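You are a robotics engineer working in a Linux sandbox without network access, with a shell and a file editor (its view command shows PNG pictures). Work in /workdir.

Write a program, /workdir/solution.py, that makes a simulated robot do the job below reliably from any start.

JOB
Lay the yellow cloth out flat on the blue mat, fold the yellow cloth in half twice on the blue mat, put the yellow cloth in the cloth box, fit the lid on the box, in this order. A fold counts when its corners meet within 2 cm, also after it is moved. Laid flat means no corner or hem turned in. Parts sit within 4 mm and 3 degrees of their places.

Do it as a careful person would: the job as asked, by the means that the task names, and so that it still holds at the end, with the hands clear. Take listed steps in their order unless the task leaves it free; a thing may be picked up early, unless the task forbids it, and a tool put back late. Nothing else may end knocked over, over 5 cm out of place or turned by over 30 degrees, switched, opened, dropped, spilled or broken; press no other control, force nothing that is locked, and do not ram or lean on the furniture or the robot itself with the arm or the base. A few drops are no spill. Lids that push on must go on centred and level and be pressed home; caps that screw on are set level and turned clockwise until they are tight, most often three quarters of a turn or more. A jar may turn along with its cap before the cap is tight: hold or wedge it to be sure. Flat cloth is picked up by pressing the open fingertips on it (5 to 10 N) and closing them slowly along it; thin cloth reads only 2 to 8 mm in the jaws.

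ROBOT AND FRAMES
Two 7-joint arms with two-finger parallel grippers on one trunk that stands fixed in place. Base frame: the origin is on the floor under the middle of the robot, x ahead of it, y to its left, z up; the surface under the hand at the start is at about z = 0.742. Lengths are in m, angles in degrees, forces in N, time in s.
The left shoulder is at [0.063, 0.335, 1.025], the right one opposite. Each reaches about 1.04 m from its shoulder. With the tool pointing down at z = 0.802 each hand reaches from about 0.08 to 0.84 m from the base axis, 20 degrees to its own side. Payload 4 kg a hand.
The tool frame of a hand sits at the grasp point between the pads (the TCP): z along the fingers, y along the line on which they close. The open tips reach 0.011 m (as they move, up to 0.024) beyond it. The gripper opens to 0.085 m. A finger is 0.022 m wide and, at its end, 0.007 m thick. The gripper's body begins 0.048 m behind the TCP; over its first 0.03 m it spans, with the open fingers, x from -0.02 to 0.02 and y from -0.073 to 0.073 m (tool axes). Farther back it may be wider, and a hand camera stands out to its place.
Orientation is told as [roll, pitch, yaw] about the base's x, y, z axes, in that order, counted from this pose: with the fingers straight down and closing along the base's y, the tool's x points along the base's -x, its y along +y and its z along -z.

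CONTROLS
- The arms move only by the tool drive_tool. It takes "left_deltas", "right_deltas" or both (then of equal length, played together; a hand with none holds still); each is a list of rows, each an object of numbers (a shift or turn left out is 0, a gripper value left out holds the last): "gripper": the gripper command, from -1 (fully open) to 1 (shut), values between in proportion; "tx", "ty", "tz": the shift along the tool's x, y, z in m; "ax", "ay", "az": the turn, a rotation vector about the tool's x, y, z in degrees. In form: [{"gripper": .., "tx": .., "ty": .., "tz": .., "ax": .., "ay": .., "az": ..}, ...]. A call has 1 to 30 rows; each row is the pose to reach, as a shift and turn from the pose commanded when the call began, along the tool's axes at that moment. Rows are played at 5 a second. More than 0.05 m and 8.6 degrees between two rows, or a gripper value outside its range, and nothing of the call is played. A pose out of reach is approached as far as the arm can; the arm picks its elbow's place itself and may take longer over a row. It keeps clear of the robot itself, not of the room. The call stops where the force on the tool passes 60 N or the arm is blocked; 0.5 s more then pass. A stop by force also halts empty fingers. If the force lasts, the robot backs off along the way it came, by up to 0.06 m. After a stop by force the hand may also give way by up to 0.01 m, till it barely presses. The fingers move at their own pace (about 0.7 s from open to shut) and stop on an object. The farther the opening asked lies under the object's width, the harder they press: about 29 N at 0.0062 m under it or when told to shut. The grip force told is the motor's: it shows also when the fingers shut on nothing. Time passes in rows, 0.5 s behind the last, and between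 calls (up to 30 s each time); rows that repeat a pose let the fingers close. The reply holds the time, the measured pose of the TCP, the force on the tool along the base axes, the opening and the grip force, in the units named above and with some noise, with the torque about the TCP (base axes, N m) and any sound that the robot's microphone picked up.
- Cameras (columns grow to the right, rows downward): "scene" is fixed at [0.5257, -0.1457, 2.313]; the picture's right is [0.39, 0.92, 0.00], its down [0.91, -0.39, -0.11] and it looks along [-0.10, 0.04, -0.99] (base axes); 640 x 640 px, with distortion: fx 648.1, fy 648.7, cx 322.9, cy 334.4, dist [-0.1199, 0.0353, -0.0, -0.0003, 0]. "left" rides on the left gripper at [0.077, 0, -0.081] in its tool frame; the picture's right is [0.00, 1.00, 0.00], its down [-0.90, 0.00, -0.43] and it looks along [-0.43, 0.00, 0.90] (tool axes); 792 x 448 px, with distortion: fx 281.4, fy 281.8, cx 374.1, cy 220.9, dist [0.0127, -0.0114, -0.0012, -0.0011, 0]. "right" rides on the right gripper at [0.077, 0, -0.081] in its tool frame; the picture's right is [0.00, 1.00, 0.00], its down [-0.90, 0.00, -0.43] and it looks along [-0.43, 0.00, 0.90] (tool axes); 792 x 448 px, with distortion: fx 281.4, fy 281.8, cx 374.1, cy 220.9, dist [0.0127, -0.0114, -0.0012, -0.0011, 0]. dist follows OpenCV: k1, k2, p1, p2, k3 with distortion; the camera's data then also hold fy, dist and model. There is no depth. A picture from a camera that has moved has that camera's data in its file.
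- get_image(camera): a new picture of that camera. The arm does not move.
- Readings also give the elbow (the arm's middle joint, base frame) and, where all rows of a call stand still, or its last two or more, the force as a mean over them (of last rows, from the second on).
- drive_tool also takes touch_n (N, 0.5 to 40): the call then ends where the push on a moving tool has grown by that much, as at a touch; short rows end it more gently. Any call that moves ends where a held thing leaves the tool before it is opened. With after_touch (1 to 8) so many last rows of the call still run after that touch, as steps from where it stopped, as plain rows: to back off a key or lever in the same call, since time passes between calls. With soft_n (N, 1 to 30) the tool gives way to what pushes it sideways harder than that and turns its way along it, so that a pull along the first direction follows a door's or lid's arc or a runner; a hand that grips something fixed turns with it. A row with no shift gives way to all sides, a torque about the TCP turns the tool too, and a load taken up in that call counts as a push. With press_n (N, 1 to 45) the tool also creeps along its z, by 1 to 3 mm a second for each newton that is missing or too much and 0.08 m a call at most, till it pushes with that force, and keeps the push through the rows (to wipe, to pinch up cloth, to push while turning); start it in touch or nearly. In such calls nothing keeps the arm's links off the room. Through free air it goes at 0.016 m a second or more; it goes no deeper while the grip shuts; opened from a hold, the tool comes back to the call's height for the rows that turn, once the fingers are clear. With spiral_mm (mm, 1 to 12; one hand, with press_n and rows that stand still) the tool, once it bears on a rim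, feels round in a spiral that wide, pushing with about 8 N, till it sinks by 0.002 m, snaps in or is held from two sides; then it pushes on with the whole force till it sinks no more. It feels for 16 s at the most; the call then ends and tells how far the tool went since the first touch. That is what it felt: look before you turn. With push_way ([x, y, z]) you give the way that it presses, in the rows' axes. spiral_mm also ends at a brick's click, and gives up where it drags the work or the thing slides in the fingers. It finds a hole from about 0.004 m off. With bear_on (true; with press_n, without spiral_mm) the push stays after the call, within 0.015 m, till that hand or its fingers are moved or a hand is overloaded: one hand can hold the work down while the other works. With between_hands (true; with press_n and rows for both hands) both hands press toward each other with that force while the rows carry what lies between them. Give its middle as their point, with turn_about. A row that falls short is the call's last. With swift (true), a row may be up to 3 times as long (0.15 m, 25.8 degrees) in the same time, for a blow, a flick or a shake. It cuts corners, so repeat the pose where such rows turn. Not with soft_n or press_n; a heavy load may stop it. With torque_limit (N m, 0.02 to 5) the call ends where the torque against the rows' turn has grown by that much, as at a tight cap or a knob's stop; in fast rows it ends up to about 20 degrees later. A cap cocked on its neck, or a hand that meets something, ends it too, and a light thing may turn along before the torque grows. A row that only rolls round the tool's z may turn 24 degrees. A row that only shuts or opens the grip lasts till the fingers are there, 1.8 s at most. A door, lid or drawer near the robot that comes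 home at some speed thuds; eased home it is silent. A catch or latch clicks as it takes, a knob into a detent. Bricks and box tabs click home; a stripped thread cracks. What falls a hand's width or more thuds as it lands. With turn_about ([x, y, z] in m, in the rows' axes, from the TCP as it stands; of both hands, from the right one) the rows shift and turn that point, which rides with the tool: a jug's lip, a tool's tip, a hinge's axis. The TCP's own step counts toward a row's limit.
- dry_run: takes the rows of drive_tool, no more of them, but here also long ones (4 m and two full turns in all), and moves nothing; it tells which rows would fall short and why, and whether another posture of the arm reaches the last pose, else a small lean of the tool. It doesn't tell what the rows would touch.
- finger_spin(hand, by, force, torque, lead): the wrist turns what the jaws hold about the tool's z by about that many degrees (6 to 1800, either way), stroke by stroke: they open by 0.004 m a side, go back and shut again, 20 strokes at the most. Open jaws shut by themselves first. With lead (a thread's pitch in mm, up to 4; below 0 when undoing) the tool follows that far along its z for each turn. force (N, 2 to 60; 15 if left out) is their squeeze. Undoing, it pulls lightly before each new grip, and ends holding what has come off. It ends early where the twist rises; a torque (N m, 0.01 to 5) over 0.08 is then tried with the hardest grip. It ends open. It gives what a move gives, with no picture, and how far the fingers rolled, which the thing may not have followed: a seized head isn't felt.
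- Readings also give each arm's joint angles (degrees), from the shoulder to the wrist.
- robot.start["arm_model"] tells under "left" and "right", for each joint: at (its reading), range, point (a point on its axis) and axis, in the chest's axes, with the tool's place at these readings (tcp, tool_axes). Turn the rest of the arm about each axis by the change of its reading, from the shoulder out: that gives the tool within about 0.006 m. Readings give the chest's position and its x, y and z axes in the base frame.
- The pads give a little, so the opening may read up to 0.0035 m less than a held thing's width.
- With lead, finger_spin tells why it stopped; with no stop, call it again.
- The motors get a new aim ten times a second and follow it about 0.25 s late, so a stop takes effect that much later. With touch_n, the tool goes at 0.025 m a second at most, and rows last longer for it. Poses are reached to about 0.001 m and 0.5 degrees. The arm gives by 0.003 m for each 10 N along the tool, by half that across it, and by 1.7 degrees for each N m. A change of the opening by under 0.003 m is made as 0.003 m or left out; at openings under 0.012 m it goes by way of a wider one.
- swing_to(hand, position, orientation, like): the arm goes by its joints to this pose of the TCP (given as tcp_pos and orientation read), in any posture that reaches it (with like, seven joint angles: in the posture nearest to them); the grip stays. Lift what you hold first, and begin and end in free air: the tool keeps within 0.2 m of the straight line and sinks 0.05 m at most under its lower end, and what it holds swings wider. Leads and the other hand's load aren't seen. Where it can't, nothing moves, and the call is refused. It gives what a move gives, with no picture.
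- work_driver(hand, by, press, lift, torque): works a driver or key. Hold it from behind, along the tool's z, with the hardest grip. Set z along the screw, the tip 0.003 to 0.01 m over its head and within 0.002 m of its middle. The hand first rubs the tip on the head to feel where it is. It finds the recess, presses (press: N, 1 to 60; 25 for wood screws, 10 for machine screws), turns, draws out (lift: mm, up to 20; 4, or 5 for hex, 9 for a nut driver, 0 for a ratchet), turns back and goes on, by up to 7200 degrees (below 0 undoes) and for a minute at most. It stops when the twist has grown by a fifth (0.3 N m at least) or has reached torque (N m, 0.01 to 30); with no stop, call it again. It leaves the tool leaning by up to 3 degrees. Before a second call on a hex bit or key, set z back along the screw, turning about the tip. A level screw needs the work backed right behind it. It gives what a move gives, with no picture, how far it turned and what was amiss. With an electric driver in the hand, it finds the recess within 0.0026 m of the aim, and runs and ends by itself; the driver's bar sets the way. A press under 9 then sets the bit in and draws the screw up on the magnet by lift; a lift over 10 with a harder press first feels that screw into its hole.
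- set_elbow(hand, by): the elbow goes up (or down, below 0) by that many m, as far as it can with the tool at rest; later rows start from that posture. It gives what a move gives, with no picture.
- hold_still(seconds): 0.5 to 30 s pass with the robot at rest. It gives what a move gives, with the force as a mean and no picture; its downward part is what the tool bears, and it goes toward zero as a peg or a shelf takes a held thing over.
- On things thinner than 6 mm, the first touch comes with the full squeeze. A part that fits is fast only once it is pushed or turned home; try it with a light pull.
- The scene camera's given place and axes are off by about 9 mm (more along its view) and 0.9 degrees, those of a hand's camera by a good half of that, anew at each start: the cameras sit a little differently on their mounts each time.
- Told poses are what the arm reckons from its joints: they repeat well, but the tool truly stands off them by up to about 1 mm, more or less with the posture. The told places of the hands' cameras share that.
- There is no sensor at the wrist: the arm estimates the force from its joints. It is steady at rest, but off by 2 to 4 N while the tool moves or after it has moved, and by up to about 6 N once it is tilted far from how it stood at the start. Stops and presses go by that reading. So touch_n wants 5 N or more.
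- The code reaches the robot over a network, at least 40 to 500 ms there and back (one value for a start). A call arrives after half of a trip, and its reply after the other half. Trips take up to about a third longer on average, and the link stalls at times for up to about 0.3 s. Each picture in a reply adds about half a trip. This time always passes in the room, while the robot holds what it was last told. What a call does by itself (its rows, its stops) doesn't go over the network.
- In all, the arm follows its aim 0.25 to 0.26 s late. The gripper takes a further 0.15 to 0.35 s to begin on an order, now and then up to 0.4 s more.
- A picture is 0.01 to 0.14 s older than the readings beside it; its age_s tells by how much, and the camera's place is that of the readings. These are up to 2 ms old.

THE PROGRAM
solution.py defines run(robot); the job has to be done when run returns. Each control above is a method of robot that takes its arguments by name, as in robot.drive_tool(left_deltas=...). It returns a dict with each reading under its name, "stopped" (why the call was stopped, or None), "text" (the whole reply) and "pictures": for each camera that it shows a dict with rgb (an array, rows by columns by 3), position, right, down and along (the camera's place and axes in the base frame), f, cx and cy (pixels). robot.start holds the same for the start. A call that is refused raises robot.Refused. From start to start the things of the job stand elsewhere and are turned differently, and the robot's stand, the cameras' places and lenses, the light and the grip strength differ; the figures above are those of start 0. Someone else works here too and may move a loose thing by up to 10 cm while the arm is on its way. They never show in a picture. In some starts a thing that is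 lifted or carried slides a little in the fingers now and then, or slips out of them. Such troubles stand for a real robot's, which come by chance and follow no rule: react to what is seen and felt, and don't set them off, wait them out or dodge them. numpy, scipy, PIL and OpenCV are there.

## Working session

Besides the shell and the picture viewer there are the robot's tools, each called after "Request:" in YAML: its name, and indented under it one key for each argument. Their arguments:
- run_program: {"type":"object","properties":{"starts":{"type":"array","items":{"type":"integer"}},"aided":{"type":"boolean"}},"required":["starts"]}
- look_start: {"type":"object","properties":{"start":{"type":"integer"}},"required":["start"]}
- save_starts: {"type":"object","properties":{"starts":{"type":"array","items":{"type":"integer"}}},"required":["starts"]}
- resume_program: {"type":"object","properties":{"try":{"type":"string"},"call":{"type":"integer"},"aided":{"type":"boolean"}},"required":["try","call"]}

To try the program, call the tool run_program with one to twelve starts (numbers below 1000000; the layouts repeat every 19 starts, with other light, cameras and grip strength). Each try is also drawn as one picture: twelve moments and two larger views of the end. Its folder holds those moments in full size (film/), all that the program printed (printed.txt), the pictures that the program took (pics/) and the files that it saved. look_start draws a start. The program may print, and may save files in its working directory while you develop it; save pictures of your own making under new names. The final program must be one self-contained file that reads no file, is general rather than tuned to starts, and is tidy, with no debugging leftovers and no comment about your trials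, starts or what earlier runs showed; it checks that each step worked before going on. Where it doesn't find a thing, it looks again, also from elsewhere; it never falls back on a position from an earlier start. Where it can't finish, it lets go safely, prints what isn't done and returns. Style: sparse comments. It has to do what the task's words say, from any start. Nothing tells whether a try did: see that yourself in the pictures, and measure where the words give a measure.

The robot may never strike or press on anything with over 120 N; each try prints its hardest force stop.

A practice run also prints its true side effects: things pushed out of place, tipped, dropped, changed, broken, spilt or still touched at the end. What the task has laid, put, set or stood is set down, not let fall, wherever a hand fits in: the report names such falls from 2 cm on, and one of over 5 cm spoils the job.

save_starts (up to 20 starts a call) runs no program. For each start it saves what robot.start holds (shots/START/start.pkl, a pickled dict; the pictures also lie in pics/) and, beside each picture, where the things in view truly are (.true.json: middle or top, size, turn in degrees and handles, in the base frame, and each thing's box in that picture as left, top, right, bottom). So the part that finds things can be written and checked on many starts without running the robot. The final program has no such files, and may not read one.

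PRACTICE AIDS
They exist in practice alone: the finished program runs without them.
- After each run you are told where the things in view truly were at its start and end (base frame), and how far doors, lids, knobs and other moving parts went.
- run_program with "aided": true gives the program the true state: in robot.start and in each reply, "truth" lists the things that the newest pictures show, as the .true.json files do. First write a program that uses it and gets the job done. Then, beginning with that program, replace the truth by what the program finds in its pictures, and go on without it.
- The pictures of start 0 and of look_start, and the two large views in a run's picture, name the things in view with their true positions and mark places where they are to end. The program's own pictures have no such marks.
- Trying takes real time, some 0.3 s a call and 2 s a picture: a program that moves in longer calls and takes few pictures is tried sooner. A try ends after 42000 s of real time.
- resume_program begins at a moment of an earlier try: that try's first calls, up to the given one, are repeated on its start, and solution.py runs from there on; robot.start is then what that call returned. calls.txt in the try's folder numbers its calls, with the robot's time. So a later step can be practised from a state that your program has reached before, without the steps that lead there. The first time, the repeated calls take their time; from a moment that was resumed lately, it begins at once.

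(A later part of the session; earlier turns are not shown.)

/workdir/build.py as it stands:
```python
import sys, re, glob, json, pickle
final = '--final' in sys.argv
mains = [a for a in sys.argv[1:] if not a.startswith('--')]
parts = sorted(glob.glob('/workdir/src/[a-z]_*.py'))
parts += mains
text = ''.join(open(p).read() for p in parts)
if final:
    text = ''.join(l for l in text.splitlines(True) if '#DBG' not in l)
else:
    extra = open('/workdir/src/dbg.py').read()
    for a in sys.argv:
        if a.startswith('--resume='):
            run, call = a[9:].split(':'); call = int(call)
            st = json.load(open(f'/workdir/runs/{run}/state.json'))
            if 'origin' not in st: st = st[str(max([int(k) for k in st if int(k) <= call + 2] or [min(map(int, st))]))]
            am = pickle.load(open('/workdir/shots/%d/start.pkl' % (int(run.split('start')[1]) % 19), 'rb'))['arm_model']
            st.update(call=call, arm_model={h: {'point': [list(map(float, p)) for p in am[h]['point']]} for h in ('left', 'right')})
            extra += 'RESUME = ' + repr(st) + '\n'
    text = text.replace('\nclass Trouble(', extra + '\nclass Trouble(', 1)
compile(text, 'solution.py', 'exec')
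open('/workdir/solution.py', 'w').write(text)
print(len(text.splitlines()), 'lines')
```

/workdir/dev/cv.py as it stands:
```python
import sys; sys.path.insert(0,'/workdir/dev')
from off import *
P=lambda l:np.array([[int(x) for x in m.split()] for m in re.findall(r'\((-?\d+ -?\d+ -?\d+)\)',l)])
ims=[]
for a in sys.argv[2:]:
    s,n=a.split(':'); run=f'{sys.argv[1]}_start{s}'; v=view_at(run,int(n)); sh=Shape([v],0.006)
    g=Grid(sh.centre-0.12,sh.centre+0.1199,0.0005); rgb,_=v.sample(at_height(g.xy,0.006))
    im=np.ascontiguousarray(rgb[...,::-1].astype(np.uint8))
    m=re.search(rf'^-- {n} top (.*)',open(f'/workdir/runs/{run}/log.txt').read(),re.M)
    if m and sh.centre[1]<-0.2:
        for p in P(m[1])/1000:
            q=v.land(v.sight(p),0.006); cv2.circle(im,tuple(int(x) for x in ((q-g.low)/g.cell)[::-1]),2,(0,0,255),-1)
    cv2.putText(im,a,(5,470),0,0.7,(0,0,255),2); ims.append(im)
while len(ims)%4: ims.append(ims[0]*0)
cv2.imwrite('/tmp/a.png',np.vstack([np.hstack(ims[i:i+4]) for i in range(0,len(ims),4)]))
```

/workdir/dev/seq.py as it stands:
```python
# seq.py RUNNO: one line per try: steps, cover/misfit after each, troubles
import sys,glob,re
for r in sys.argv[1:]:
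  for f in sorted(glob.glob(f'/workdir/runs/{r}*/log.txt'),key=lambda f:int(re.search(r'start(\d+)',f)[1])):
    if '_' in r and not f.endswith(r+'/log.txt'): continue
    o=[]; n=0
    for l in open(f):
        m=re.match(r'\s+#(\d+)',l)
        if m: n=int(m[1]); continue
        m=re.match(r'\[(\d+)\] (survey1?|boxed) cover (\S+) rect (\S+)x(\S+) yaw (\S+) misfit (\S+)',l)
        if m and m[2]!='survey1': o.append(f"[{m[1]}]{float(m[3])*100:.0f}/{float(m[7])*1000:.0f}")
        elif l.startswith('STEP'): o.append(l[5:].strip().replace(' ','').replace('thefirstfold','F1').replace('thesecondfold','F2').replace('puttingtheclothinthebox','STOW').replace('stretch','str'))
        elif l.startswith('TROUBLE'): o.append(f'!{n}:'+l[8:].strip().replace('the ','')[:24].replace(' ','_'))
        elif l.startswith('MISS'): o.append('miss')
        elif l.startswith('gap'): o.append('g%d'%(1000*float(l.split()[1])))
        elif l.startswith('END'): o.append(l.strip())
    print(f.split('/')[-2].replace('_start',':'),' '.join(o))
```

View /tmp/a.png

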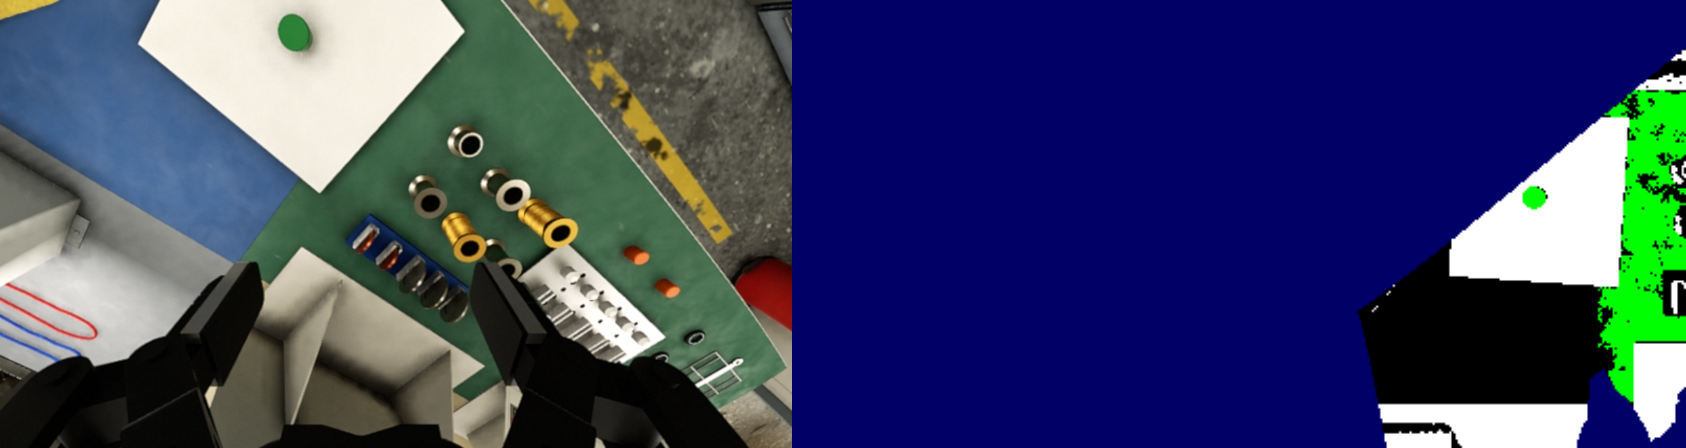

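```bash
cd /workdir && python3 build.py && python3 dev/mock.py 2>&1 | tail -3
```

```text
1639 lines
f2 trouble the lower layer does not show 55
stow ok 16
w ok 7
```

Request:
run_program:
  starts: [72,75,80,81,82,83,84,85,86,87,88,89]
  aided: true

```text
start 72: the program ran to its end; ended at 680 s after 330 calls; force stops 0; side effects: viewport cloth is still touched; picture: runs/098_start72/film.png
truly, at the start (base frame, m): yellow cloth middle [0.584, 0.149, 0.761], its own corners [[0.544, 0.167, 0.743], [0.504, 0.07, 0.75], [0.607, 0.08, 0.743], [0.63, 0.296, 0.753]], 30% lying open; blue mat top [0.592, 0.09, 0.742], turned -174.0 degrees; cloth box top [0.582, -0.257, 0.746], turned -84.0 degrees; box lid middle [0.589, 0.398, 0.761], turned 151.0 degrees; cloth box middle [0.582, -0.257, 0.764], turned -84.0 degrees
truly, at the end (base frame, m): yellow cloth middle [0.638, 0.145, 1.02], its own corners [[0.669, -0.034, 1.083], [0.687, 0.159, 0.914], [0.646, 0.265, 1.072], [0.676, 0.138, 0.847]], 18% lying open; blue mat top [0.592, 0.09, 0.742], turned -174.0 degrees; cloth box top [0.582, -0.257, 0.746], turned -84.0 degrees; box lid middle [0.468, 0.509, 0.761], turned -171.0 degrees
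  ^^^^^^^^^^^^^^^^^^^^^^^^^^^^^^^^
RuntimeError: call limit

start 75: the program ran to its end; ended at 707 s after 330 calls; force stops 0; side effects: viewport cloth is still touched; picture: runs/098_start75/film.png
truly, at the start (base frame, m): yellow cloth middle [0.586, 0.094, 0.761], its own corners [[0.549, 0.105, 0.743], [0.524, 0.006, 0.754], [0.63, 0.02, 0.749], [0.628, 0.256, 0.746]], 23% lying open; blue mat top [0.596, 0.051, 0.742], turned -177.0 degrees; cloth box top [0.569, -0.296, 0.746], turned -87.0 degrees; box lid middle [0.553, 0.419, 0.761], turned -119.0 degrees; cloth box middle [0.569, -0.296, 0.764], turned -87.0 degrees
truly, at the end (base frame, m): yellow cloth middle [0.415, 0.023, 0.852], its own corners [[0.499, -0.135, 0.767], [0.515, -0.111, 0.774], [0.332, 0.175, 0.772], [0.324, 0.168, 0.77]], 8% lying open; blue mat top [0.596, 0.051, 0.742], turned -177.0 degrees; cloth box top [0.569, -0.296, 0.746], turned -87.0 degrees; box lid middle [0.492, 0.477, 0.761], turned -87.0 degrees; cloth box middle [0.569, -0.296, 0.764], turned -87.0 degrees
  ^^^^^^^^^^^^^^^^^^^^^^^^^^^^^^^^
RuntimeError: call limit

start 80: the program ran to its end; ended at 489 s after 245 calls; force stops 0; side effects: none; picture: runs/098_start80/film.png
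truly, at the start (base frame, m): yellow cloth middle [0.494, -0.106, 0.762], its own corners [[0.462, -0.06, 0.744], [0.386, -0.131, 0.75], [0.467, -0.173, 0.743], [0.639, -0.023, 0.743]], 27% lying open; blue mat top [0.572, -0.089, 0.742], turned 177.0 degrees; cloth box top [0.509, -0.431, 0.746], turned -93.0 degrees; box lid middle [0.579, 0.255, 0.761], turned 173.0 degrees; cloth box middle [0.509, -0.431, 0.764], turned -93.0 degrees
truly, at the end (base frame, m): yellow cloth middle [0.515, -0.412, 0.748], its own corners [[0.438, -0.327, 0.753], [0.437, -0.329, 0.747], [0.444, -0.313, 0.747], [0.444, -0.313, 0.752]], 26% lying open; blue mat top [0.572, -0.089, 0.742], turned 177.0 degrees; cloth box top [0.509, -0.431, 0.746], turned -93.0 degrees; box lid middle [0.51, -0.432, 0.799], turned 178.0 degrees; cloth box middle [0.509, -0.431, 0.764], turned -93.0 degrees; flanged steel tube middle [0.567, 0.563, 0.77], turned -93.0 degrees; short steel stub middle [0.487, 0.561, 0.758], turned -93.0 degrees; small copper blank middle [0.67, 0.54, 0.77], turned -3.0 degrees; flanged steel tube middle [0.501, 0.636, 0.77], turned -93.0 degrees; bronze bellows middle [0.581, 0.637, 0.777], turned -93.0 degrees; small copper blank middle [0.672, 0.584, 0.77], turned -3.0 degrees; large steel blank middle [0.674, 0.628, 0.777], turned -3.0 degrees

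start 81: the program ran to its end; ended at 513 s after 238 calls; force stops 0; side effects: none; picture: runs/098_start81/film.png
truly, at the start (base frame, m): yellow cloth middle [0.586, 0.03, 0.761], its own corners [[0.542, 0.056, 0.743], [0.5, -0.036, 0.754], [0.602, -0.052, 0.743], [0.661, 0.177, 0.743]], 33% lying open; blue mat top [0.526, 0.081, 0.742], turned -173.0 degrees; cloth box top [0.521, -0.266, 0.746], turned -83.0 degrees; box lid middle [0.477, 0.416, 0.761], turned -56.0 degrees; cloth box middle [0.521, -0.266, 0.764], turned -83.0 degrees
truly, at the end (base frame, m): yellow cloth middle [0.516, -0.256, 0.749], its own corners [[0.421, -0.18, 0.752], [0.422, -0.181, 0.747], [0.423, -0.187, 0.747], [0.424, -0.187, 0.758]], 25% lying open; blue mat top [0.526, 0.081, 0.742], turned -173.0 degrees; cloth box top [0.521, -0.266, 0.746], turned -83.0 degrees; box lid middle [0.521, -0.268, 0.799], turned -83.0 degrees; cloth box middle [0.521, -0.266, 0.764], turned -83.0 degrees; flanged steel tube middle [0.41, 0.723, 0.77], turned -83.0 degrees; short steel stub middle [0.332, 0.708, 0.758], turned -83.0 degrees; small copper blank middle [0.516, 0.718, 0.77], turned 7.0 degrees; small copper blank middle [0.51, 0.761, 0.77], turned 7.0 degrees; bronze bellows middle [0.411, 0.799, 0.777], turned -83.0 degrees; large steel blank middle [0.505, 0.805, 0.777], turned 7.0 degrees

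start 82: the program ran to its end; ended at 608 s after 330 calls; force stops 0; side effects: none; picture: runs/098_start82/film.png
truly, at the start (base frame, m): yellow cloth middle [0.549, 0.107, 0.761], its own corners [[0.512, 0.133, 0.742], [0.448, 0.062, 0.752], [0.546, 0.023, 0.743], [0.656, 0.195, 0.743]], 29% lying open; blue mat top [0.567, 0.136, 0.742], turned -173.0 degrees; cloth box top [0.56, -0.212, 0.746], turned -83.0 degrees; box lid middle [0.563, 0.466, 0.761], turned 149.0 degrees; cloth box middle [0.56, -0.212, 0.764], turned -83.0 degrees
truly, at the end (base frame, m): yellow cloth middle [0.561, 0.128, 0.743], its own corners [[0.396, -0.061, 0.746], [0.722, -0.006, 0.75], [0.726, 0.318, 0.745], [0.372, 0.289, 0.743]], 99% lying open; blue mat top [0.567, 0.136, 0.742], turned -173.0 degrees; cloth box top [0.56, -0.212, 0.746], turned -83.0 degrees; box lid middle [0.439, 0.556, 0.761], turned -174.0 degrees; cloth box middle [0.56, -0.212, 0.764], turned -83.0 degrees
  ^^^^^^^^^^^^^^^^^^^^^^^^^^^^^^^^
RuntimeError: call limit

start 83: the program ran to its end; ended at 707 s after 330 calls; force stops 0; side effects: viewport cloth is still touched; picture: runs/098_start83/film.png
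truly, at the start (base frame, m): yellow cloth middle [0.402, -0.094, 0.76], its own corners [[0.37, -0.073, 0.743], [0.302, -0.135, 0.757], [0.418, -0.166, 0.743], [0.466, 0.047, 0.743]], 29% lying open; blue mat top [0.456, -0.074, 0.742], turned -177.0 degrees; cloth box top [0.43, -0.42, 0.746], turned -87.0 degrees; box lid middle [0.505, 0.264, 0.761], turned 142.0 degrees; cloth box middle [0.43, -0.42, 0.764], turned -87.0 degrees
truly, at the end (base frame, m): yellow cloth middle [0.408, -0.036, 0.743], its own corners [[0.598, -0.202, 0.743], [0.243, -0.225, 0.752], [0.219, 0.13, 0.743], [0.573, 0.152, 0.743]], 100% lying open; blue mat top [0.456, -0.074, 0.742], turned -177.0 degrees; cloth box top [0.43, -0.42, 0.746], turned -87.0 degrees; box lid middle [0.351, 0.349, 0.761], turned 177.0 degrees; cloth box middle [0.43, -0.42, 0.764], turned -87.0 degrees
  ^^^^^^^^^^^^^^^^^^^^^^^^^^^^^^^^
RuntimeError: call limit

start 84: the program ran to its end; ended at 541 s after 259 calls; force stops 0; side effects: none; picture: runs/098_start84/film.png
truly, at the start (base frame, m): yellow cloth middle [0.378, -0.008, 0.762], its own corners [[0.351, 0.022, 0.742], [0.291, -0.063, 0.745], [0.365, -0.087, 0.743], [0.484, 0.103, 0.743]], 26% lying open; blue mat top [0.446, 0.025, 0.742], turned -177.0 degrees; cloth box top [0.419, -0.322, 0.746], turned -87.0 degrees; box lid middle [0.429, 0.371, 0.761], turned -14.0 degrees; cloth box middle [0.419, -0.322, 0.764], turned -87.0 degrees
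truly, at the end (base frame, m): yellow cloth middle [0.422, -0.332, 0.749], its own corners [[0.342, -0.246, 0.747], [0.346, -0.254, 0.747], [0.331, -0.247, 0.754], [0.332, -0.248, 0.747]], 26% lying open; blue mat top [0.446, 0.025, 0.742], turned -177.0 degrees; cloth box top [0.419, -0.322, 0.746], turned -87.0 degrees; box lid middle [0.417, -0.323, 0.799], turned 3.0 degrees; cloth box middle [0.419, -0.322, 0.764], turned -87.0 degrees; flanged steel tube middle [0.374, 0.673, 0.77], turned -87.0 degrees; short steel stub middle [0.294, 0.663, 0.758], turned -87.0 degrees; small copper blank middle [0.478, 0.661, 0.77], turned 3.0 degrees; flanged steel tube middle [0.3, 0.739, 0.77], turned -87.0 degrees; small copper blank middle [0.476, 0.705, 0.77], turned 3.0 degrees; bronze bellows middle [0.379, 0.748, 0.777], turned -87.0 degrees; large steel blank middle [0.473, 0.749, 0.777], turned 3.0 degrees

start 85: the program ran to its end; ended at 469 s after 232 calls; force stops 0; side effects: none; picture: runs/098_start85/film.png
truly, at the start (base frame, m): yellow cloth middle [0.618, 0.098, 0.761], its own corners [[0.58, 0.123, 0.743], [0.517, 0.055, 0.752], [0.611, 0.02, 0.743], [0.758, 0.184, 0.743]], 25% lying open; blue mat top [0.644, 0.049, 0.742], turned -175.0 degrees; cloth box top [0.627, -0.298, 0.746], turned -85.0 degrees; box lid middle [0.669, 0.429, 0.761], turned -168.0 degrees; cloth box middle [0.627, -0.298, 0.764], turned -85.0 degrees
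truly, at the end (base frame, m): yellow cloth middle [0.628, -0.285, 0.749], its own corners [[0.536, -0.209, 0.752], [0.537, -0.21, 0.746], [0.537, -0.209, 0.747], [0.534, -0.211, 0.748]], 26% lying open; blue mat top [0.644, 0.049, 0.742], turned -175.0 degrees; cloth box top [0.627, -0.298, 0.746], turned -84.0 degrees; box lid middle [0.626, -0.3, 0.799], turned -174.0 degrees; cloth box middle [0.627, -0.298, 0.764], turned -84.0 degrees; flanged steel tube middle [0.552, 0.695, 0.77], turned -85.0 degrees; short steel stub middle [0.473, 0.683, 0.758], turned -85.0 degrees; small copper blank middle [0.657, 0.686, 0.77], turned 5.0 degrees; flanged steel tube middle [0.476, 0.759, 0.77], turned -85.0 degrees; bronze bellows middle [0.555, 0.77, 0.777], turned -85.0 degrees; small copper blank middle [0.653, 0.73, 0.77], turned 5.0 degrees; large steel blank middle [0.649, 0.773, 0.777], turned 5.0 degrees

start 86: the program ran to its end; ended at 663 s after 330 calls; force stops 0; side effects: viewport cloth is still touched; picture: runs/098_start86/film.png
truly, at the start (base frame, m): yellow cloth middle [0.454, 0.008, 0.759], its own corners [[0.424, 0.048, 0.742], [0.358, -0.033, 0.751], [0.498, -0.059, 0.747], [0.517, 0.138, 0.746]], 31% lying open; blue mat top [0.461, -0.048, 0.742], turned -176.0 degrees; cloth box top [0.436, -0.394, 0.746], turned -86.0 degrees; box lid middle [0.404, 0.31, 0.761], turned -125.0 degrees; cloth box middle [0.436, -0.394, 0.764], turned -86.0 degrees
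truly, at the end (base frame, m): yellow cloth middle [0.433, 0.002, 0.85], its own corners [[0.357, -0.03, 0.764], [0.368, -0.022, 0.767], [0.357, -0.009, 0.767], [0.353, -0.016, 0.763]], 8% lying open; blue mat top [0.461, -0.048, 0.742], turned -176.0 degrees; cloth box top [0.436, -0.394, 0.746], turned -86.0 degrees; box lid middle [0.356, 0.376, 0.761], turned -86.0 degrees; cloth box middle [0.436, -0.394, 0.764], turned -86.0 degrees
  ^^^^^^^^^^^^^^^^^^^^^^^^^^^^^^^^
RuntimeError: call limit

start 87: the program ran to its end; ended at 757 s after 330 calls; force stops 0; side effects: viewport cloth is still touched; picture: runs/098_start87/film.png
truly, at the start (base frame, m): yellow cloth middle [0.54, -0.019, 0.762], its own corners [[0.499, -0.015, 0.743], [0.465, -0.084, 0.748], [0.551, -0.105, 0.748], [0.639, 0.129, 0.743]], 26% lying open; blue mat top [0.531, -0.002, 0.742], turned -178.0 degrees; cloth box top [0.498, -0.348, 0.746], turned -88.0 degrees; box lid middle [0.465, 0.425, 0.761], turned -106.0 degrees; cloth box middle [0.498, -0.348, 0.764], turned -88.0 degrees
truly, at the end (base frame, m): yellow cloth middle [0.485, 0.043, 0.743], its own corners [[0.668, -0.131, 0.746], [0.312, -0.137, 0.744], [0.301, 0.215, 0.743], [0.656, 0.224, 0.745]], 100% lying open; blue mat top [0.531, -0.002, 0.742], turned -178.0 degrees; cloth box top [0.498, -0.348, 0.746], turned -88.0 degrees; box lid middle [0.435, 0.426, 0.761], turned -88.0 degrees; cloth box middle [0.498, -0.348, 0.764], turned -88.0 degrees; small copper blank middle [0.573, 0.633, 0.77], turned 2.0 degrees; flanged steel tube middle [0.469, 0.647, 0.77], turned -88.0 degrees; short steel stub middle [0.389, 0.639, 0.758], turned -88.0 degrees
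  ^^^^^^^^^^^^^^^^^^^^^^^^^^^^^^^^
RuntimeError: call limit

start 88: the program ran to its end; ended at 557 s after 303 calls; force stops 0; side effects: none; picture: runs/098_start88/film.png
truly, at the start (base frame, m): yellow cloth middle [0.636, 0.013, 0.762], its own corners [[0.592, 0.039, 0.743], [0.527, -0.019, 0.751], [0.628, -0.054, 0.743], [0.736, 0.151, 0.743]], 27% lying open; blue mat top [0.575, 0.044, 0.742], turned 178.0 degrees; cloth box top [0.514, -0.298, 0.746], turned -92.0 degrees; box lid middle [0.633, 0.344, 0.761], turned 72.0 degrees; cloth box middle [0.514, -0.298, 0.764], turned -92.0 degrees
truly, at the end (base frame, m): yellow cloth middle [0.513, -0.308, 0.749], its own corners [[0.44, -0.214, 0.747], [0.429, -0.213, 0.747], [0.431, -0.22, 0.748], [0.445, -0.221, 0.747]], 26% lying open; blue mat top [0.575, 0.044, 0.742], turned 178.0 degrees; cloth box top [0.514, -0.298, 0.746], turned -92.0 degrees; box lid middle [0.513, -0.3, 0.799], turned 88.0 degrees; cloth box middle [0.514, -0.298, 0.764], turned -92.0 degrees; flanged steel tube middle [0.567, 0.696, 0.77], turned -92.0 degrees; short steel stub middle [0.487, 0.694, 0.758], turned -92.0 degrees; small copper blank middle [0.67, 0.674, 0.77], turned -2.0 degrees; flanged steel tube middle [0.5, 0.769, 0.77], turned -92.0 degrees; bronze bellows middle [0.58, 0.771, 0.777], turned -92.0 degrees; small copper blank middle [0.672, 0.717, 0.77], turned -2.0 degrees; large steel blank middle [0.674, 0.761, 0.777], turned -2.0 degrees

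start 89: the program ran to its end; ended at 557 s after 267 calls; force stops 0; side effects: none; picture: runs/098_start89/film.png
truly, at the start (base frame, m): yellow cloth middle [0.54, -0.103, 0.763], its own corners [[0.51, -0.076, 0.743], [0.449, -0.159, 0.749], [0.548, -0.187, 0.743], [0.647, 0.018, 0.744]], 23% lying open; blue mat top [0.552, -0.031, 0.742], turned 176.0 degrees; cloth box top [0.48, -0.371, 0.746], turned -94.0 degrees; box lid middle [0.605, 0.268, 0.761], turned -114.0 degrees; cloth box middle [0.48, -0.371, 0.764], turned -94.0 degrees
truly, at the end (base frame, m): yellow cloth middle [0.479, -0.372, 0.75], its own corners [[0.407, -0.275, 0.747], [0.408, -0.283, 0.747], [0.402, -0.334, 0.752], [0.41, -0.275, 0.751]], 25% lying open; blue mat top [0.552, -0.031, 0.742], turned 176.0 degrees; cloth box top [0.48, -0.371, 0.746], turned -94.0 degrees; box lid middle [0.481, -0.371, 0.799], turned -94.0 degrees; cloth box middle [0.48, -0.371, 0.764], turned -94.0 degrees; flanged steel tube middle [0.562, 0.621, 0.77], turned -94.0 degrees; short steel stub middle [0.482, 0.622, 0.758], turned -94.0 degrees; small copper blank middle [0.665, 0.596, 0.77], turned -4.0 degrees; flanged steel tube middle [0.498, 0.696, 0.77], turned -94.0 degrees; bronze bellows middle [0.578, 0.696, 0.777], turned -94.0 degrees; small copper blank middle [0.668, 0.64, 0.77], turned -4.0 degrees; large steel blank middle [0.671, 0.684, 0.777], turned -4.0 degrees
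```

```bash
cd /workdir; python3 dev/f2t.py 098; python3 dev/st.py 098; python3 dev/seq.py 098
```

```text
72:219 y  7  -5 in 14 -17 l:1.5 r:1.5 hang xz ( 12   0)( -3  -4)(  5   1) down (  0 -18)(  4  -1)(  8  -2) G19 G18 G22
80:160 y  0  -2 in 15 -17 l:1.7 r:1.7 hang xz (  2   9)( -3   2)(  6   5) down ( -2 -12)( -1   0)(  3  -3) G12 G11 G17
81:153 y  3 -11 in 19 -16 l:1.6 r:1.6 hang xz (  6   6)( -1   2)(  4  16) down (  2 -17)(  5  -5)(  2 -11) G17 G16 G13
83:165 y  2  -4 in 14 -19 r:0.0 l:1.9 r:1.5 hang xz (  0   9)(  7  -4)(-12  15) down ( -1 -14)(  7   0)(-13 -12) G23
84:160 y  5  -2 in 15 -17 l:1.8 r:1.8 hang xz ( 12  -1)(  3  -4)(  6   2) down (  6 -14)( 10   1)(  7   0) G15 G13 G18
85:146 y  1  -5 in 17 -17 l:1.6 r:1.6 hang xz (  6  -5)( -2  -6)(  6  -4) down (  9 -11)( 12  -2)( 10   3) G14 G13 G6
86:151 y  5  -5 in 17 -16 l:2.0 r:1.6 l:1.6 hang xz ( 16  -1)( -2  -2)( 10   1) down (  8 -11)(  1   1)( 10  -2) G13 G13 G77
87:148 y  2  -5 in 16 -14 l:1.5 r:1.1 hang xz ( 12   0)( -7   3)(  9   3) down ( 20 -10)(  1  -5)(  9   0) G22 G23 G20
88:219 y  1  -5 in 14 -17 l:2.0 r:2.0 hang xz ( 25   3)( 18  -1)(  3  12) down ( 13  -6)( 11   0)(  3 -11) G14 G16 G17
89:183 y  1   2 in 17 -14 l:1.6 r:1.6 hang xz (  5  -1)( -7  -4)(  4   0) down ( -6 -10)( -3   2)(  2   1) G14 G13 G60
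72:240 r:2.0/10 | top (0 -18)(4 -2)(8 -3)G18 | gat (0 -18)(4 -1)(6 -4)G18 | dra (-8 -17)(3 -3)(-7 -13)G19 | dra (-9 -17)(3 -1)(-12 -14)G21 | rel (-10 -16)(3 0)(-13 -13)G22 | top (-2 -19)(3 1)(-6 -18)G22
80:182 r:1.7/41 | top (-2 -11)(0 0)(4 -3)G11 | gat (-2 -11)(0 0)(3 -2)G11 | dra (-4 -9)(0 1)(-1 -7)G10 | dra (-11 -13)(0 0)(-10 -11)G17 | rel (-11 -14)(0 0)(-9 -11)G18 | top (-6 -16)(0 0)(-5 -13)G17
81:175 r:5.5/3 r:3.2/26 | top (3 -16)(5 -5)(2 -12)G16 | gat (3 -16)(5 -5)(2 -13)G16 | dra (-3 -13)(2 -5)(-4 -12)G14 | dra (-2 -7)(0 -2)(-1 -8)G12 | rel (-2 -7)(1 -2)(-1 -8)G12 | top (1 -8)(1 -1)(2 -8)G13
84:182 r:2.8/36 | top (7 -11)(9 1)(6 0)G13 | gat (9 -9)(10 2)(7 2)G13 | dra (4 -11)(9 -3)(5 -1)G12 | dra (9 -7)(8 -1)(-2 0)G15 | rel (10 -11)(10 -2)(-1 1)G17 | top (14 -7)(10 2)(-1 1)G18
85:168 r:4.0/6 r:2.9/36 | top (1 -5)(5 3)(10 3)G13 | gat (1 -5)(5 3)(8 2)G11 | dra (0 -3)(6 0)(9 0)G11 | dra (3 -1)(3 -1)(2 0)G6 | rel (3 0)(3 0)(2 1)G6 | top (3 2)(3 2)(2 2)G6
86:173 r:1.6/31 | top (9 -10)(1 1)(10 -2)G13 | gat (9 -10)(1 0)(9 -4)G13 | dra (7 -12)(1 1)(3 -10)G14 | dra (-2 -17)(0 1)(-13 -74)G76 | rel (-1 -19)(1 0)(-14 -75)G76 | top (2 -18)(1 1)(-1 -76)G77
87:169 r:1.5/30 | top (21 -10)(1 -5)(9 -1)G23 | gat (21 -10)(2 -5)(10 1)G23 | dra (16 -16)(0 -4)(4 -3)G22 | dra (7 -18)(1 -5)(-6 -9)G19 | rel (7 -19)(0 -5)(-13 -14)G20 | top (12 -16)(1 -5)(-8 -17)G20
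88:240 r:2.6/28 | top (16 -3)(11 1)(3 -11)G16 | gat (16 -3)(12 2)(2 -9)G16 | dra (12 -12)(11 -6)(-2 -9)G16 | dra (11 -10)(10 -4)(-1 -6)G14 | rel (11 -15)(10 -6)(-1 -8)G18 | top (16 -7)(11 -1)(2 -7)G17
89:204 r:2.9/32 | top (-5 -10)(-2 2)(2 1)G13 | gat (-5 -10)(-2 2)(3 1)G14 | dra (-8 -7)(-1 3)(3 0)G13 | dra (-4 -4)(-2 2)(-25 -54)G60 | rel (-5 -7)(-3 1)(-28 -53)G59 | top (-1 -8)(-3 -1)(-3 -60)G60
098:72 [38]29/72 open g308 [73]47/142 hem30 g255 [96]57/52 edge31 g286 [119]66/23 draw [128]93/19 str [137]88/20 str [146]92/18 edge35 g305 [168]71/14 draw [177]101/7 F1 [194]51/7 F2 [226]26/7 STOW [249]27/10 [255]24/10 [266]33/74 open g335 [301]26/37 open
098:75 [38]22/62 open g374 [72]48/157 edge28 g283 [94]58/71 edge34 g303 [117]71/11 draw [126]98/17 edge35 g305 [147]72/15 draw [156]98/11 F1 [173]50/9 F2 !213:a_corner_is_tucked_under [217]48/18 edge34 g318 [240]64/17 edge34 g304 [261]68/9 draw [270]99/17 str [279]98/15 str [288]99/16 edge35 g305 [309]72/13 draw [318]98/10 F1
098:80 [38]26/83 open g209 [71]70/37 edge30 g299 [92]70/9 draw [101]101/12 brush [111]101/5 F1 [128]51/13 F2 [168]25/7 STOW [191]27/11 END 5
098:81 [38]31/64 open g266 [74]60/74 edge31 g273 [96]69/10 draw [105]100/7 F1 [122]51/6 F2 [160]26/11 STOW [184]26/11 END 5
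098:82 [38]27/45 open g245 [72]66/51 edge26 g194 [91]64/29 edge28 g254 [112]54/12 edge27 g231 [131]73/36 hem28 g235 [150]73/19 edge28 g244 [171]62/13 edge32 g274 [193]56/14 open g354 [229]67/104 edge35 g307 [250]69/43 draw [259]99/30 brush [269]98/29 brush [279]93/40 edge35 g275 [300]77/30 draw [309]99/25 brush [319]98/29 brush [329]98/27 edge35
098:83 [38]27/59 open g333 [74]58/160 edge32 g279 [95]65/15 draw [104]100/6 F1 [121]51/9 F2 miss [173]26/12 open g199 [207]22/61 open g341 [243]53/151 hem31 g269 [265]67/21 draw [274]99/16 brush [284]99/15 brush [294]99/15 edge33 g304 [317]68/21 draw [326]100/14 brush
098:84 [38]25/56 open miss g309 [82]70/71 edge30 g312 [103]69/9 draw [112]101/5 F1 [129]52/7 F2 [168]26/10 STOW [191]26/10 !205:(suppressed)_stopped_in_ END 5
098:85 [38]23/90 open g251 [74]55/56 edge26 g303 [95]70/12 draw [104]100/7 F1 [121]51/4 F2 [153]25/8 STOW [177]26/7 END 5
098:86 [38]29/63 open g374 [76]47/101 edge29 g299 [99]69/12 draw [108]100/4 F1 [125]51/7 F2 [159]26/10 STOW [182]27/17 [188]23/14 [199]20/55 open g274 [235]40/54 hem22 g141 [255]60/67 edge32 g295 [278]72/9 draw [287]100/6 F1 [304]51/10 F2
098:87 [38]24/65 open g299 [74]48/118 edge27 g307 [97]68/18 draw [106]100/6 F1 [123]51/5 F2 [155]25/7 STOW [178]26/17 [184]25/14 [195]29/71 open g254 [229]43/128 hem23 g143 [250]43/61 edge28 g265 [274]55/21 edge26 g195 [293]75/60 edge34 g308 [315]70/7 draw [324]100/6 F1
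098:88 [38]27/66 open g315 [73]49/131 edge29 g256 [96]54/73 edge31 g279 [119]63/27 draw [128]95/31 str [137]89/22 str [146]95/30 edge35 g308 [167]73/5 draw [176]101/4 F1 [193]51/6 F2 [226]26/9 STOW [249]26/8 END 5
098:89 [38]22/66 open g224 [71]50/58 hem26 g199 [92]65/51 edge28 g282 [113]66/25 draw [122]99/7 F1 [139]50/8 F2 [190]25/8 STOW [213]25/12 END 5
```

```bash
cd /workdir && for d in runs/098_*; do echo -n "${d##*t}: "; grep -h -E "^STRIP|STROKES|HEMLEN|tucked" $d/log.txt | sed -E "s/STRIP \[[^]]*\] (\[[^]]*\]) .*/\1/; s/STROKES //; s/[',]//g" | tr '\n' ' '; echo; done
```

```text
72: [0.0 0.0 0.0] {l: 8.5 r: 8.5} [0.8 0.0 3.3] {l: 8.5} [5.5 7.5 7.3] HEMLEN 363 
75: [0.0 0.0 0.0] {l: 8.5 r: 8.5} [0.0 0.0 0.0] {l: 8.5 r: 8.5} [0.0 0.0 0.0] {l: 8.5 r: 8.5} [3.0 2.5 3.0] {l: 6.0} [9.5 4.5 6.0] {l: 4.0} [9.8 6.8 7.5] {l: 1.7} [9.8 7.0 8.3] TROUBLE a corner is tucked under 
80: [0.0 0.0 0.0] {l: 8.5 r: 8.5} [6.5 4.8 0.0] {l: 6.5 r: 0.0} [6.5 6.5 5.5] {l: 2.0} [7.5 8.0 5.8] HEMLEN 358 
81: [0.0 0.0 0.0] {l: 8.5 r: 8.5} [4.0 3.0 3.5] {l: 5.5} [6.5 6.8 6.0] {l: 1.7} [7.8 8.3 7.0] HEMLEN 364 
82: 
83: [0.0 0.0 0.0] {l: 8.5 r: 8.5} [0.0 2.5 3.8] {l: 0.7 r: 6.0} [6.5 5.5 4.5] {l: 3.0} [7.0 6.5 6.5] {l: 2.0} [7.3 7.8 7.3] HEMLEN 364 
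84: [0.0 0.0 0.0] {l: 8.5 r: 8.5} [3.5 3.8 5.0] {l: 4.7} [5.3 6.5 7.3] {l: 2.0} [5.8 7.5 7.5] HEMLEN 355 
85: [0.0 0.0 0.0] {l: 8.5 r: 8.5} [3.5 4.0 2.3] {l: 4.5} [5.3 7.5 4.5] HEMLEN 355 
86: [0.0 0.0 0.0] {l: 8.5 r: 8.5} [3.5 1.8 0.8] {l: 6.7} [5.8 8.0 5.8] HEMLEN 352 [0.0 0.0 0.0] {l: 8.5 r: 8.5} [2.0 2.5 3.0] {l: 6.0} [4.8 7.0 6.0] HEMLEN 352 
87: [0.0 0.0 0.0] {l: 8.5 r: 8.5} [3.5 1.3 2.5] {l: 7.2} [6.0 7.5 6.0] HEMLEN 356 
88: [0.0 0.0 0.0] {l: 8.5 r: 8.5} [0.0 1.5 0.0] {l: 7.0 r: 7.0} [9.8 8.5 7.5] HEMLEN 359 
89: [0.0 0.0 0.0] {l: 8.5 r: 8.5} [0.0 0.0 0.0] {l: 8.5 r: 8.5} [6.5 5.5 6.5] {l: 3.0} [7.0 6.0 7.0] {l: 2.5} [7.5 6.5 7.5] {l: 2.0} [7.8 7.3 7.8] HEMLEN 355 
```

```bash
cd /workdir && grep -h -E " top |STAGGER" runs/098_start{86,89,87,72,88,84,80,81}/log.txt | grep -E "^-- [0-9]+ top|STAG" | cut -c1-60 | paste - - ; python3 dev/cv.py 098 86:185 89:216 87:181 72:252 88:252 84:194 80:194 81:187
```

```text
-- 162 top (-81 99 6) (-82 91 1) (-90 102 2) (-91 101 4) top	STAGGER [0.0, 11.0] [1.0, 2.0]
-- 185 top (-128 -306 11) (-125 -248 5) (-126 -229 6) (-127 	STAGGER [45.0, 3.0] [1.0, 3.0]
-- 193 top (-74 110 1) (-77 98 1) (-70 109 5) (-72 108 4) to	STAGGER [0.0, 0.0] [1.0, 1.0]
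-- 216 top (-128 -256 5) (-126 -263 5) (-128 -315 10) (-125 	STAGGER [0.0, 2.0] [2.0, 2.0]
-- 158 top (-85 108 1) (-65 103 1) (-77 112 3) (-86 113 2) t	STAGGER [0.0, 10.0] [2.0, 2.0]
-- 181 top (-112 -243 5) (-101 -254 5) (-121 -255 6) (-113 -	STAGGER [18.0, 0.0] [17.0, 6.0]
-- 229 top (-81 108 2) (-85 110 7) (-77 107 8) (-85 92 1) to	STAGGER [0.0, 5.0] [2.0, 2.0]
-- 252 top (-117 -227 6) (-120 -228 14) (-126 -246 15) (-122	STAGGER [14.0, 0.0] [18.0, 7.0]
-- 229 top (-75 107 1) (-86 106 1) (-83 95 2) (-70 103 1) to	STAGGER [11.0, 0.0] [2.0, 0.0]
-- 252 top (-124 -265 5) (-135 -264 5) (-133 -271 6) (-119 -	STAGGER [2.0, 3.0] [0.0, 1.0]
-- 171 top (-61 98 2) (-63 86 1) (-64 97 8) (-70 97 1) top 2	STAGGER [0.0, 11.0] [3.0, 3.0]
-- 194 top (-119 -264 5) (-115 -273 5) (-130 -265 12) (-129 	STAGGER [0.0, 2.0] [2.0, 3.0]
-- 171 top (-87 107 7) (-93 99 1) (-91 110 1) (-91 110 3) to	STAGGER [2.0, 6.0] [2.0, 2.0]
-- 194 top (-123 -244 11) (-124 -247 5) (-118 -231 5) (-118 	STAGGER [14.0, 0.0] [6.0, 5.0]
-- 163 top (-89 111 4) (-84 106 1) (-86 95 1) (-87 99 11) to	STAGGER [11.0, 4.0] [-1.0, 1.0]
-- 187 top (-136 -246 10) (-135 -247 5) (-135 -254 5) (-134 	STAGGER [7.0, 0.0] [-1.0, 2.0]
```

View /tmp/a.png

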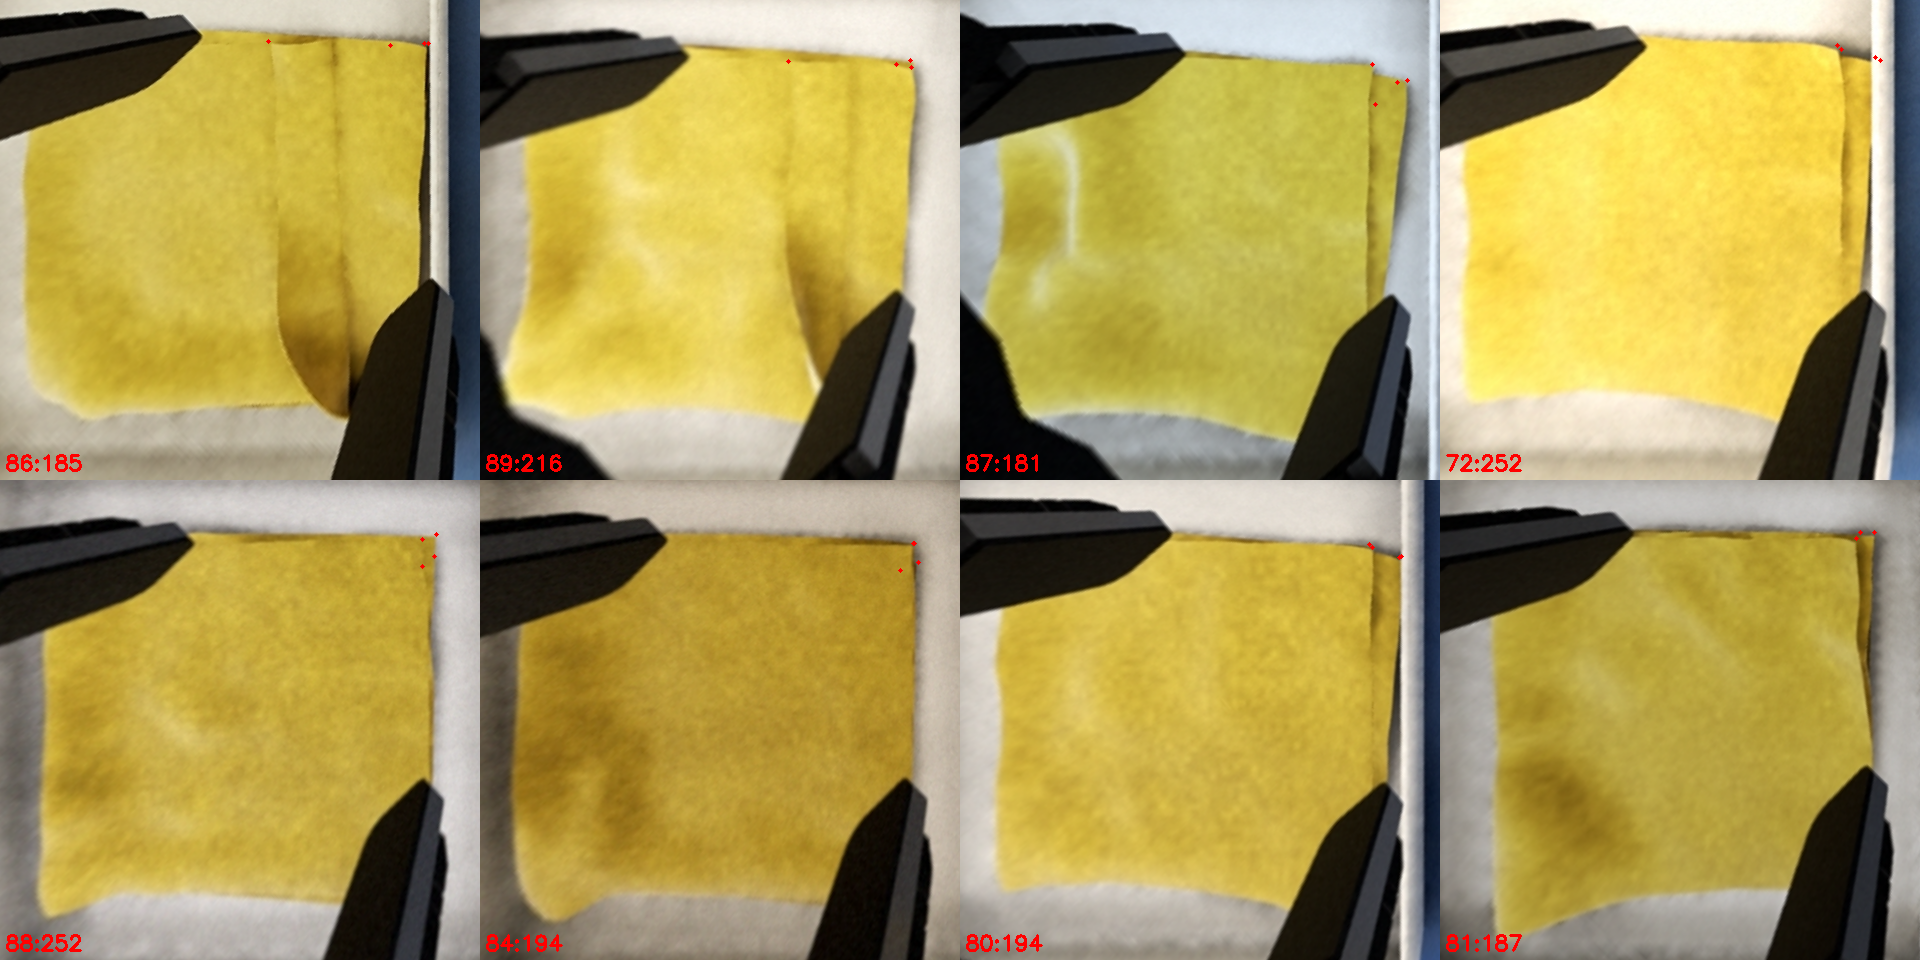

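```bash
cd /workdir && python3 - <<'E'
import cv2,glob,numpy as np
ims=[]
for r in '098_start72 098_start80 098_start86 098_start87 097_start73 097_start68 098_start81 098_start84 098_start85 098_start88 098_start89 097_start77'.split():
    f=sorted(glob.glob(f'runs/{r}/r*_gather_r.jpg'))[0]; im=cv2.imread(f)[110:340,250:500]; im=cv2.resize(im,None,fx=1.9,fy=1.9,interpolation=cv2.INTER_CUBIC)
    cv2.putText(im,r[9:],(5,30),0,0.9,(0,0,255),2); ims.append(im)
cv2.imwrite('/tmp/a.png',np.vstack([np.hstack(ims[i:i+4]) for i in range(0,12,4)]))
E
for r in 098_start72 098_start80 098_start86 098_start87 097_start73 097_start68 098_start81 098_start84 098_start85 098_start88 098_start89 097_start77; do echo -n "${r##*t} "; sed -n '/STEP putting/,/gather/p' runs/$r/log.txt | grep -B5 -m1 SHUT | sed -E 's/.*r \[[^,]*,[^,]*, ([^]]*)\] err.*F (\[[^]]*\]) w ([^ ]*) .*/\1 \2/' | tr '\n' '|'; echo; done
```

```text
72 0.0299 [-1.5, -0.7, 0.3]|0.0014 [1.0, -2.1, 1.0]|0.0014 [0.9, -2.0, 0.7]|-0.0005 [1.3, 0.5, 2.1]|0.0011 [0.9, -0.7, 5.9]|SHUT r:2.0/10|
80 0.0284 [0.4, -1.7, 1.1]|-0.0002 [-0.4, -0.4, -0.3]|0.0 [-0.5, -0.5, -0.3]|-0.0006 [0.0, -1.0, 2.6]|0.001 [1.6, -3.6, 5.4]|SHUT r:1.7/40|
86 0.0301 [-0.2, 1.1, -0.1]|0.0011 [-0.9, 0.5, 0.4]|0.0011 [-0.9, 0.5, 0.4]|-0.0009 [-0.6, -1.1, 0.1]|0.0009 [-1.8, -1.9, 4.4]|SHUT r:1.6/31|
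87 0.0295 [0.4, 0.8, -1.1]|0.0012 [0.7, -0.6, -0.6]|0.0013 [0.6, -0.6, -0.7]|-0.0012 [1.2, 1.3, 0.7]|0.001 [-0.7, 0.2, 6.2]|SHUT r:5.5/4|
73 0.0296 [2.2, 0.3, -0.1]|0.0013 [0.3, -1.1, 0.3]|0.0013 [0.3, -1.0, 0.3]|-0.0009 [0.1, -0.4, 1.9]|0.0007 [0.3, -1.6, 4.6]|SHUT r:4.5/5|
68 0.0291 [0.1, -0.1, 0.6]|0.0009 [1.2, -1.4, 0.1]|0.001 [1.2, -1.4, 0.2]|-0.0014 [1.3, 0.2, 0.6]|0.0006 [1.4, -2.3, 6.9]|SHUT r:10.0/41|
81 0.0308 [-0.2, 0.7, 0.1]|0.0018 [0.1, -3.4, -0.4]|0.0019 [0.1, -3.3, -0.3]|-0.0007 [0.1, -2.0, 0.5]|0.0009 [0.9, -2.2, 5.6]|SHUT r:6.4/4|
84 0.0304 [-0.1, 0.2, 0.9]|0.0006 [-0.7, -0.1, 1.3]|0.001 [-0.8, -0.2, 1.2]|-0.0008 [-0.9, 0.5, 1.8]|0.0014 [1.1, -2.2, 6.8]|SHUT r:7.3/6|
85 0.0304 [0.3, -1.2, -0.6]|0.0013 [-0.4, -1.7, -0.6]|0.0012 [-0.3, -1.6, -0.6]|-0.001 [-0.1, -1.2, 0.9]|0.0007 [1.0, -1.9, 3.9]|SHUT r:4.3/7|
88 0.0295 [-1.5, 1.9, 0.2]|-0.0001 [-0.3, 1.8, 0.1]|0.0 [-0.3, 1.8, 0.2]|-0.0008 [-0.5, 2.8, 0.3]|0.0011 [-0.1, 1.1, 4.9]|SHUT r:5.3/3|
89 0.0303 [-1.0, -0.1, -0.1]|0.0016 [-1.3, -0.3, -0.2]|0.0018 [-1.2, -0.4, -0.2]|-0.0013 [-0.7, -0.4, 1.7]|0.0008 [-1.3, -1.2, 5.4]|SHUT r:6.0/7|
77 0.0295 [1.0, -0.4, 1.0]|0.0004 [0.0, -1.6, 0.1]|0.0005 [0.1, -1.7, 0.1]|-0.0014 [1.3, -0.3, 0.4]|0.0019 [3.0, -1.5, 5.8]|SHUT r:6.1/11|
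```

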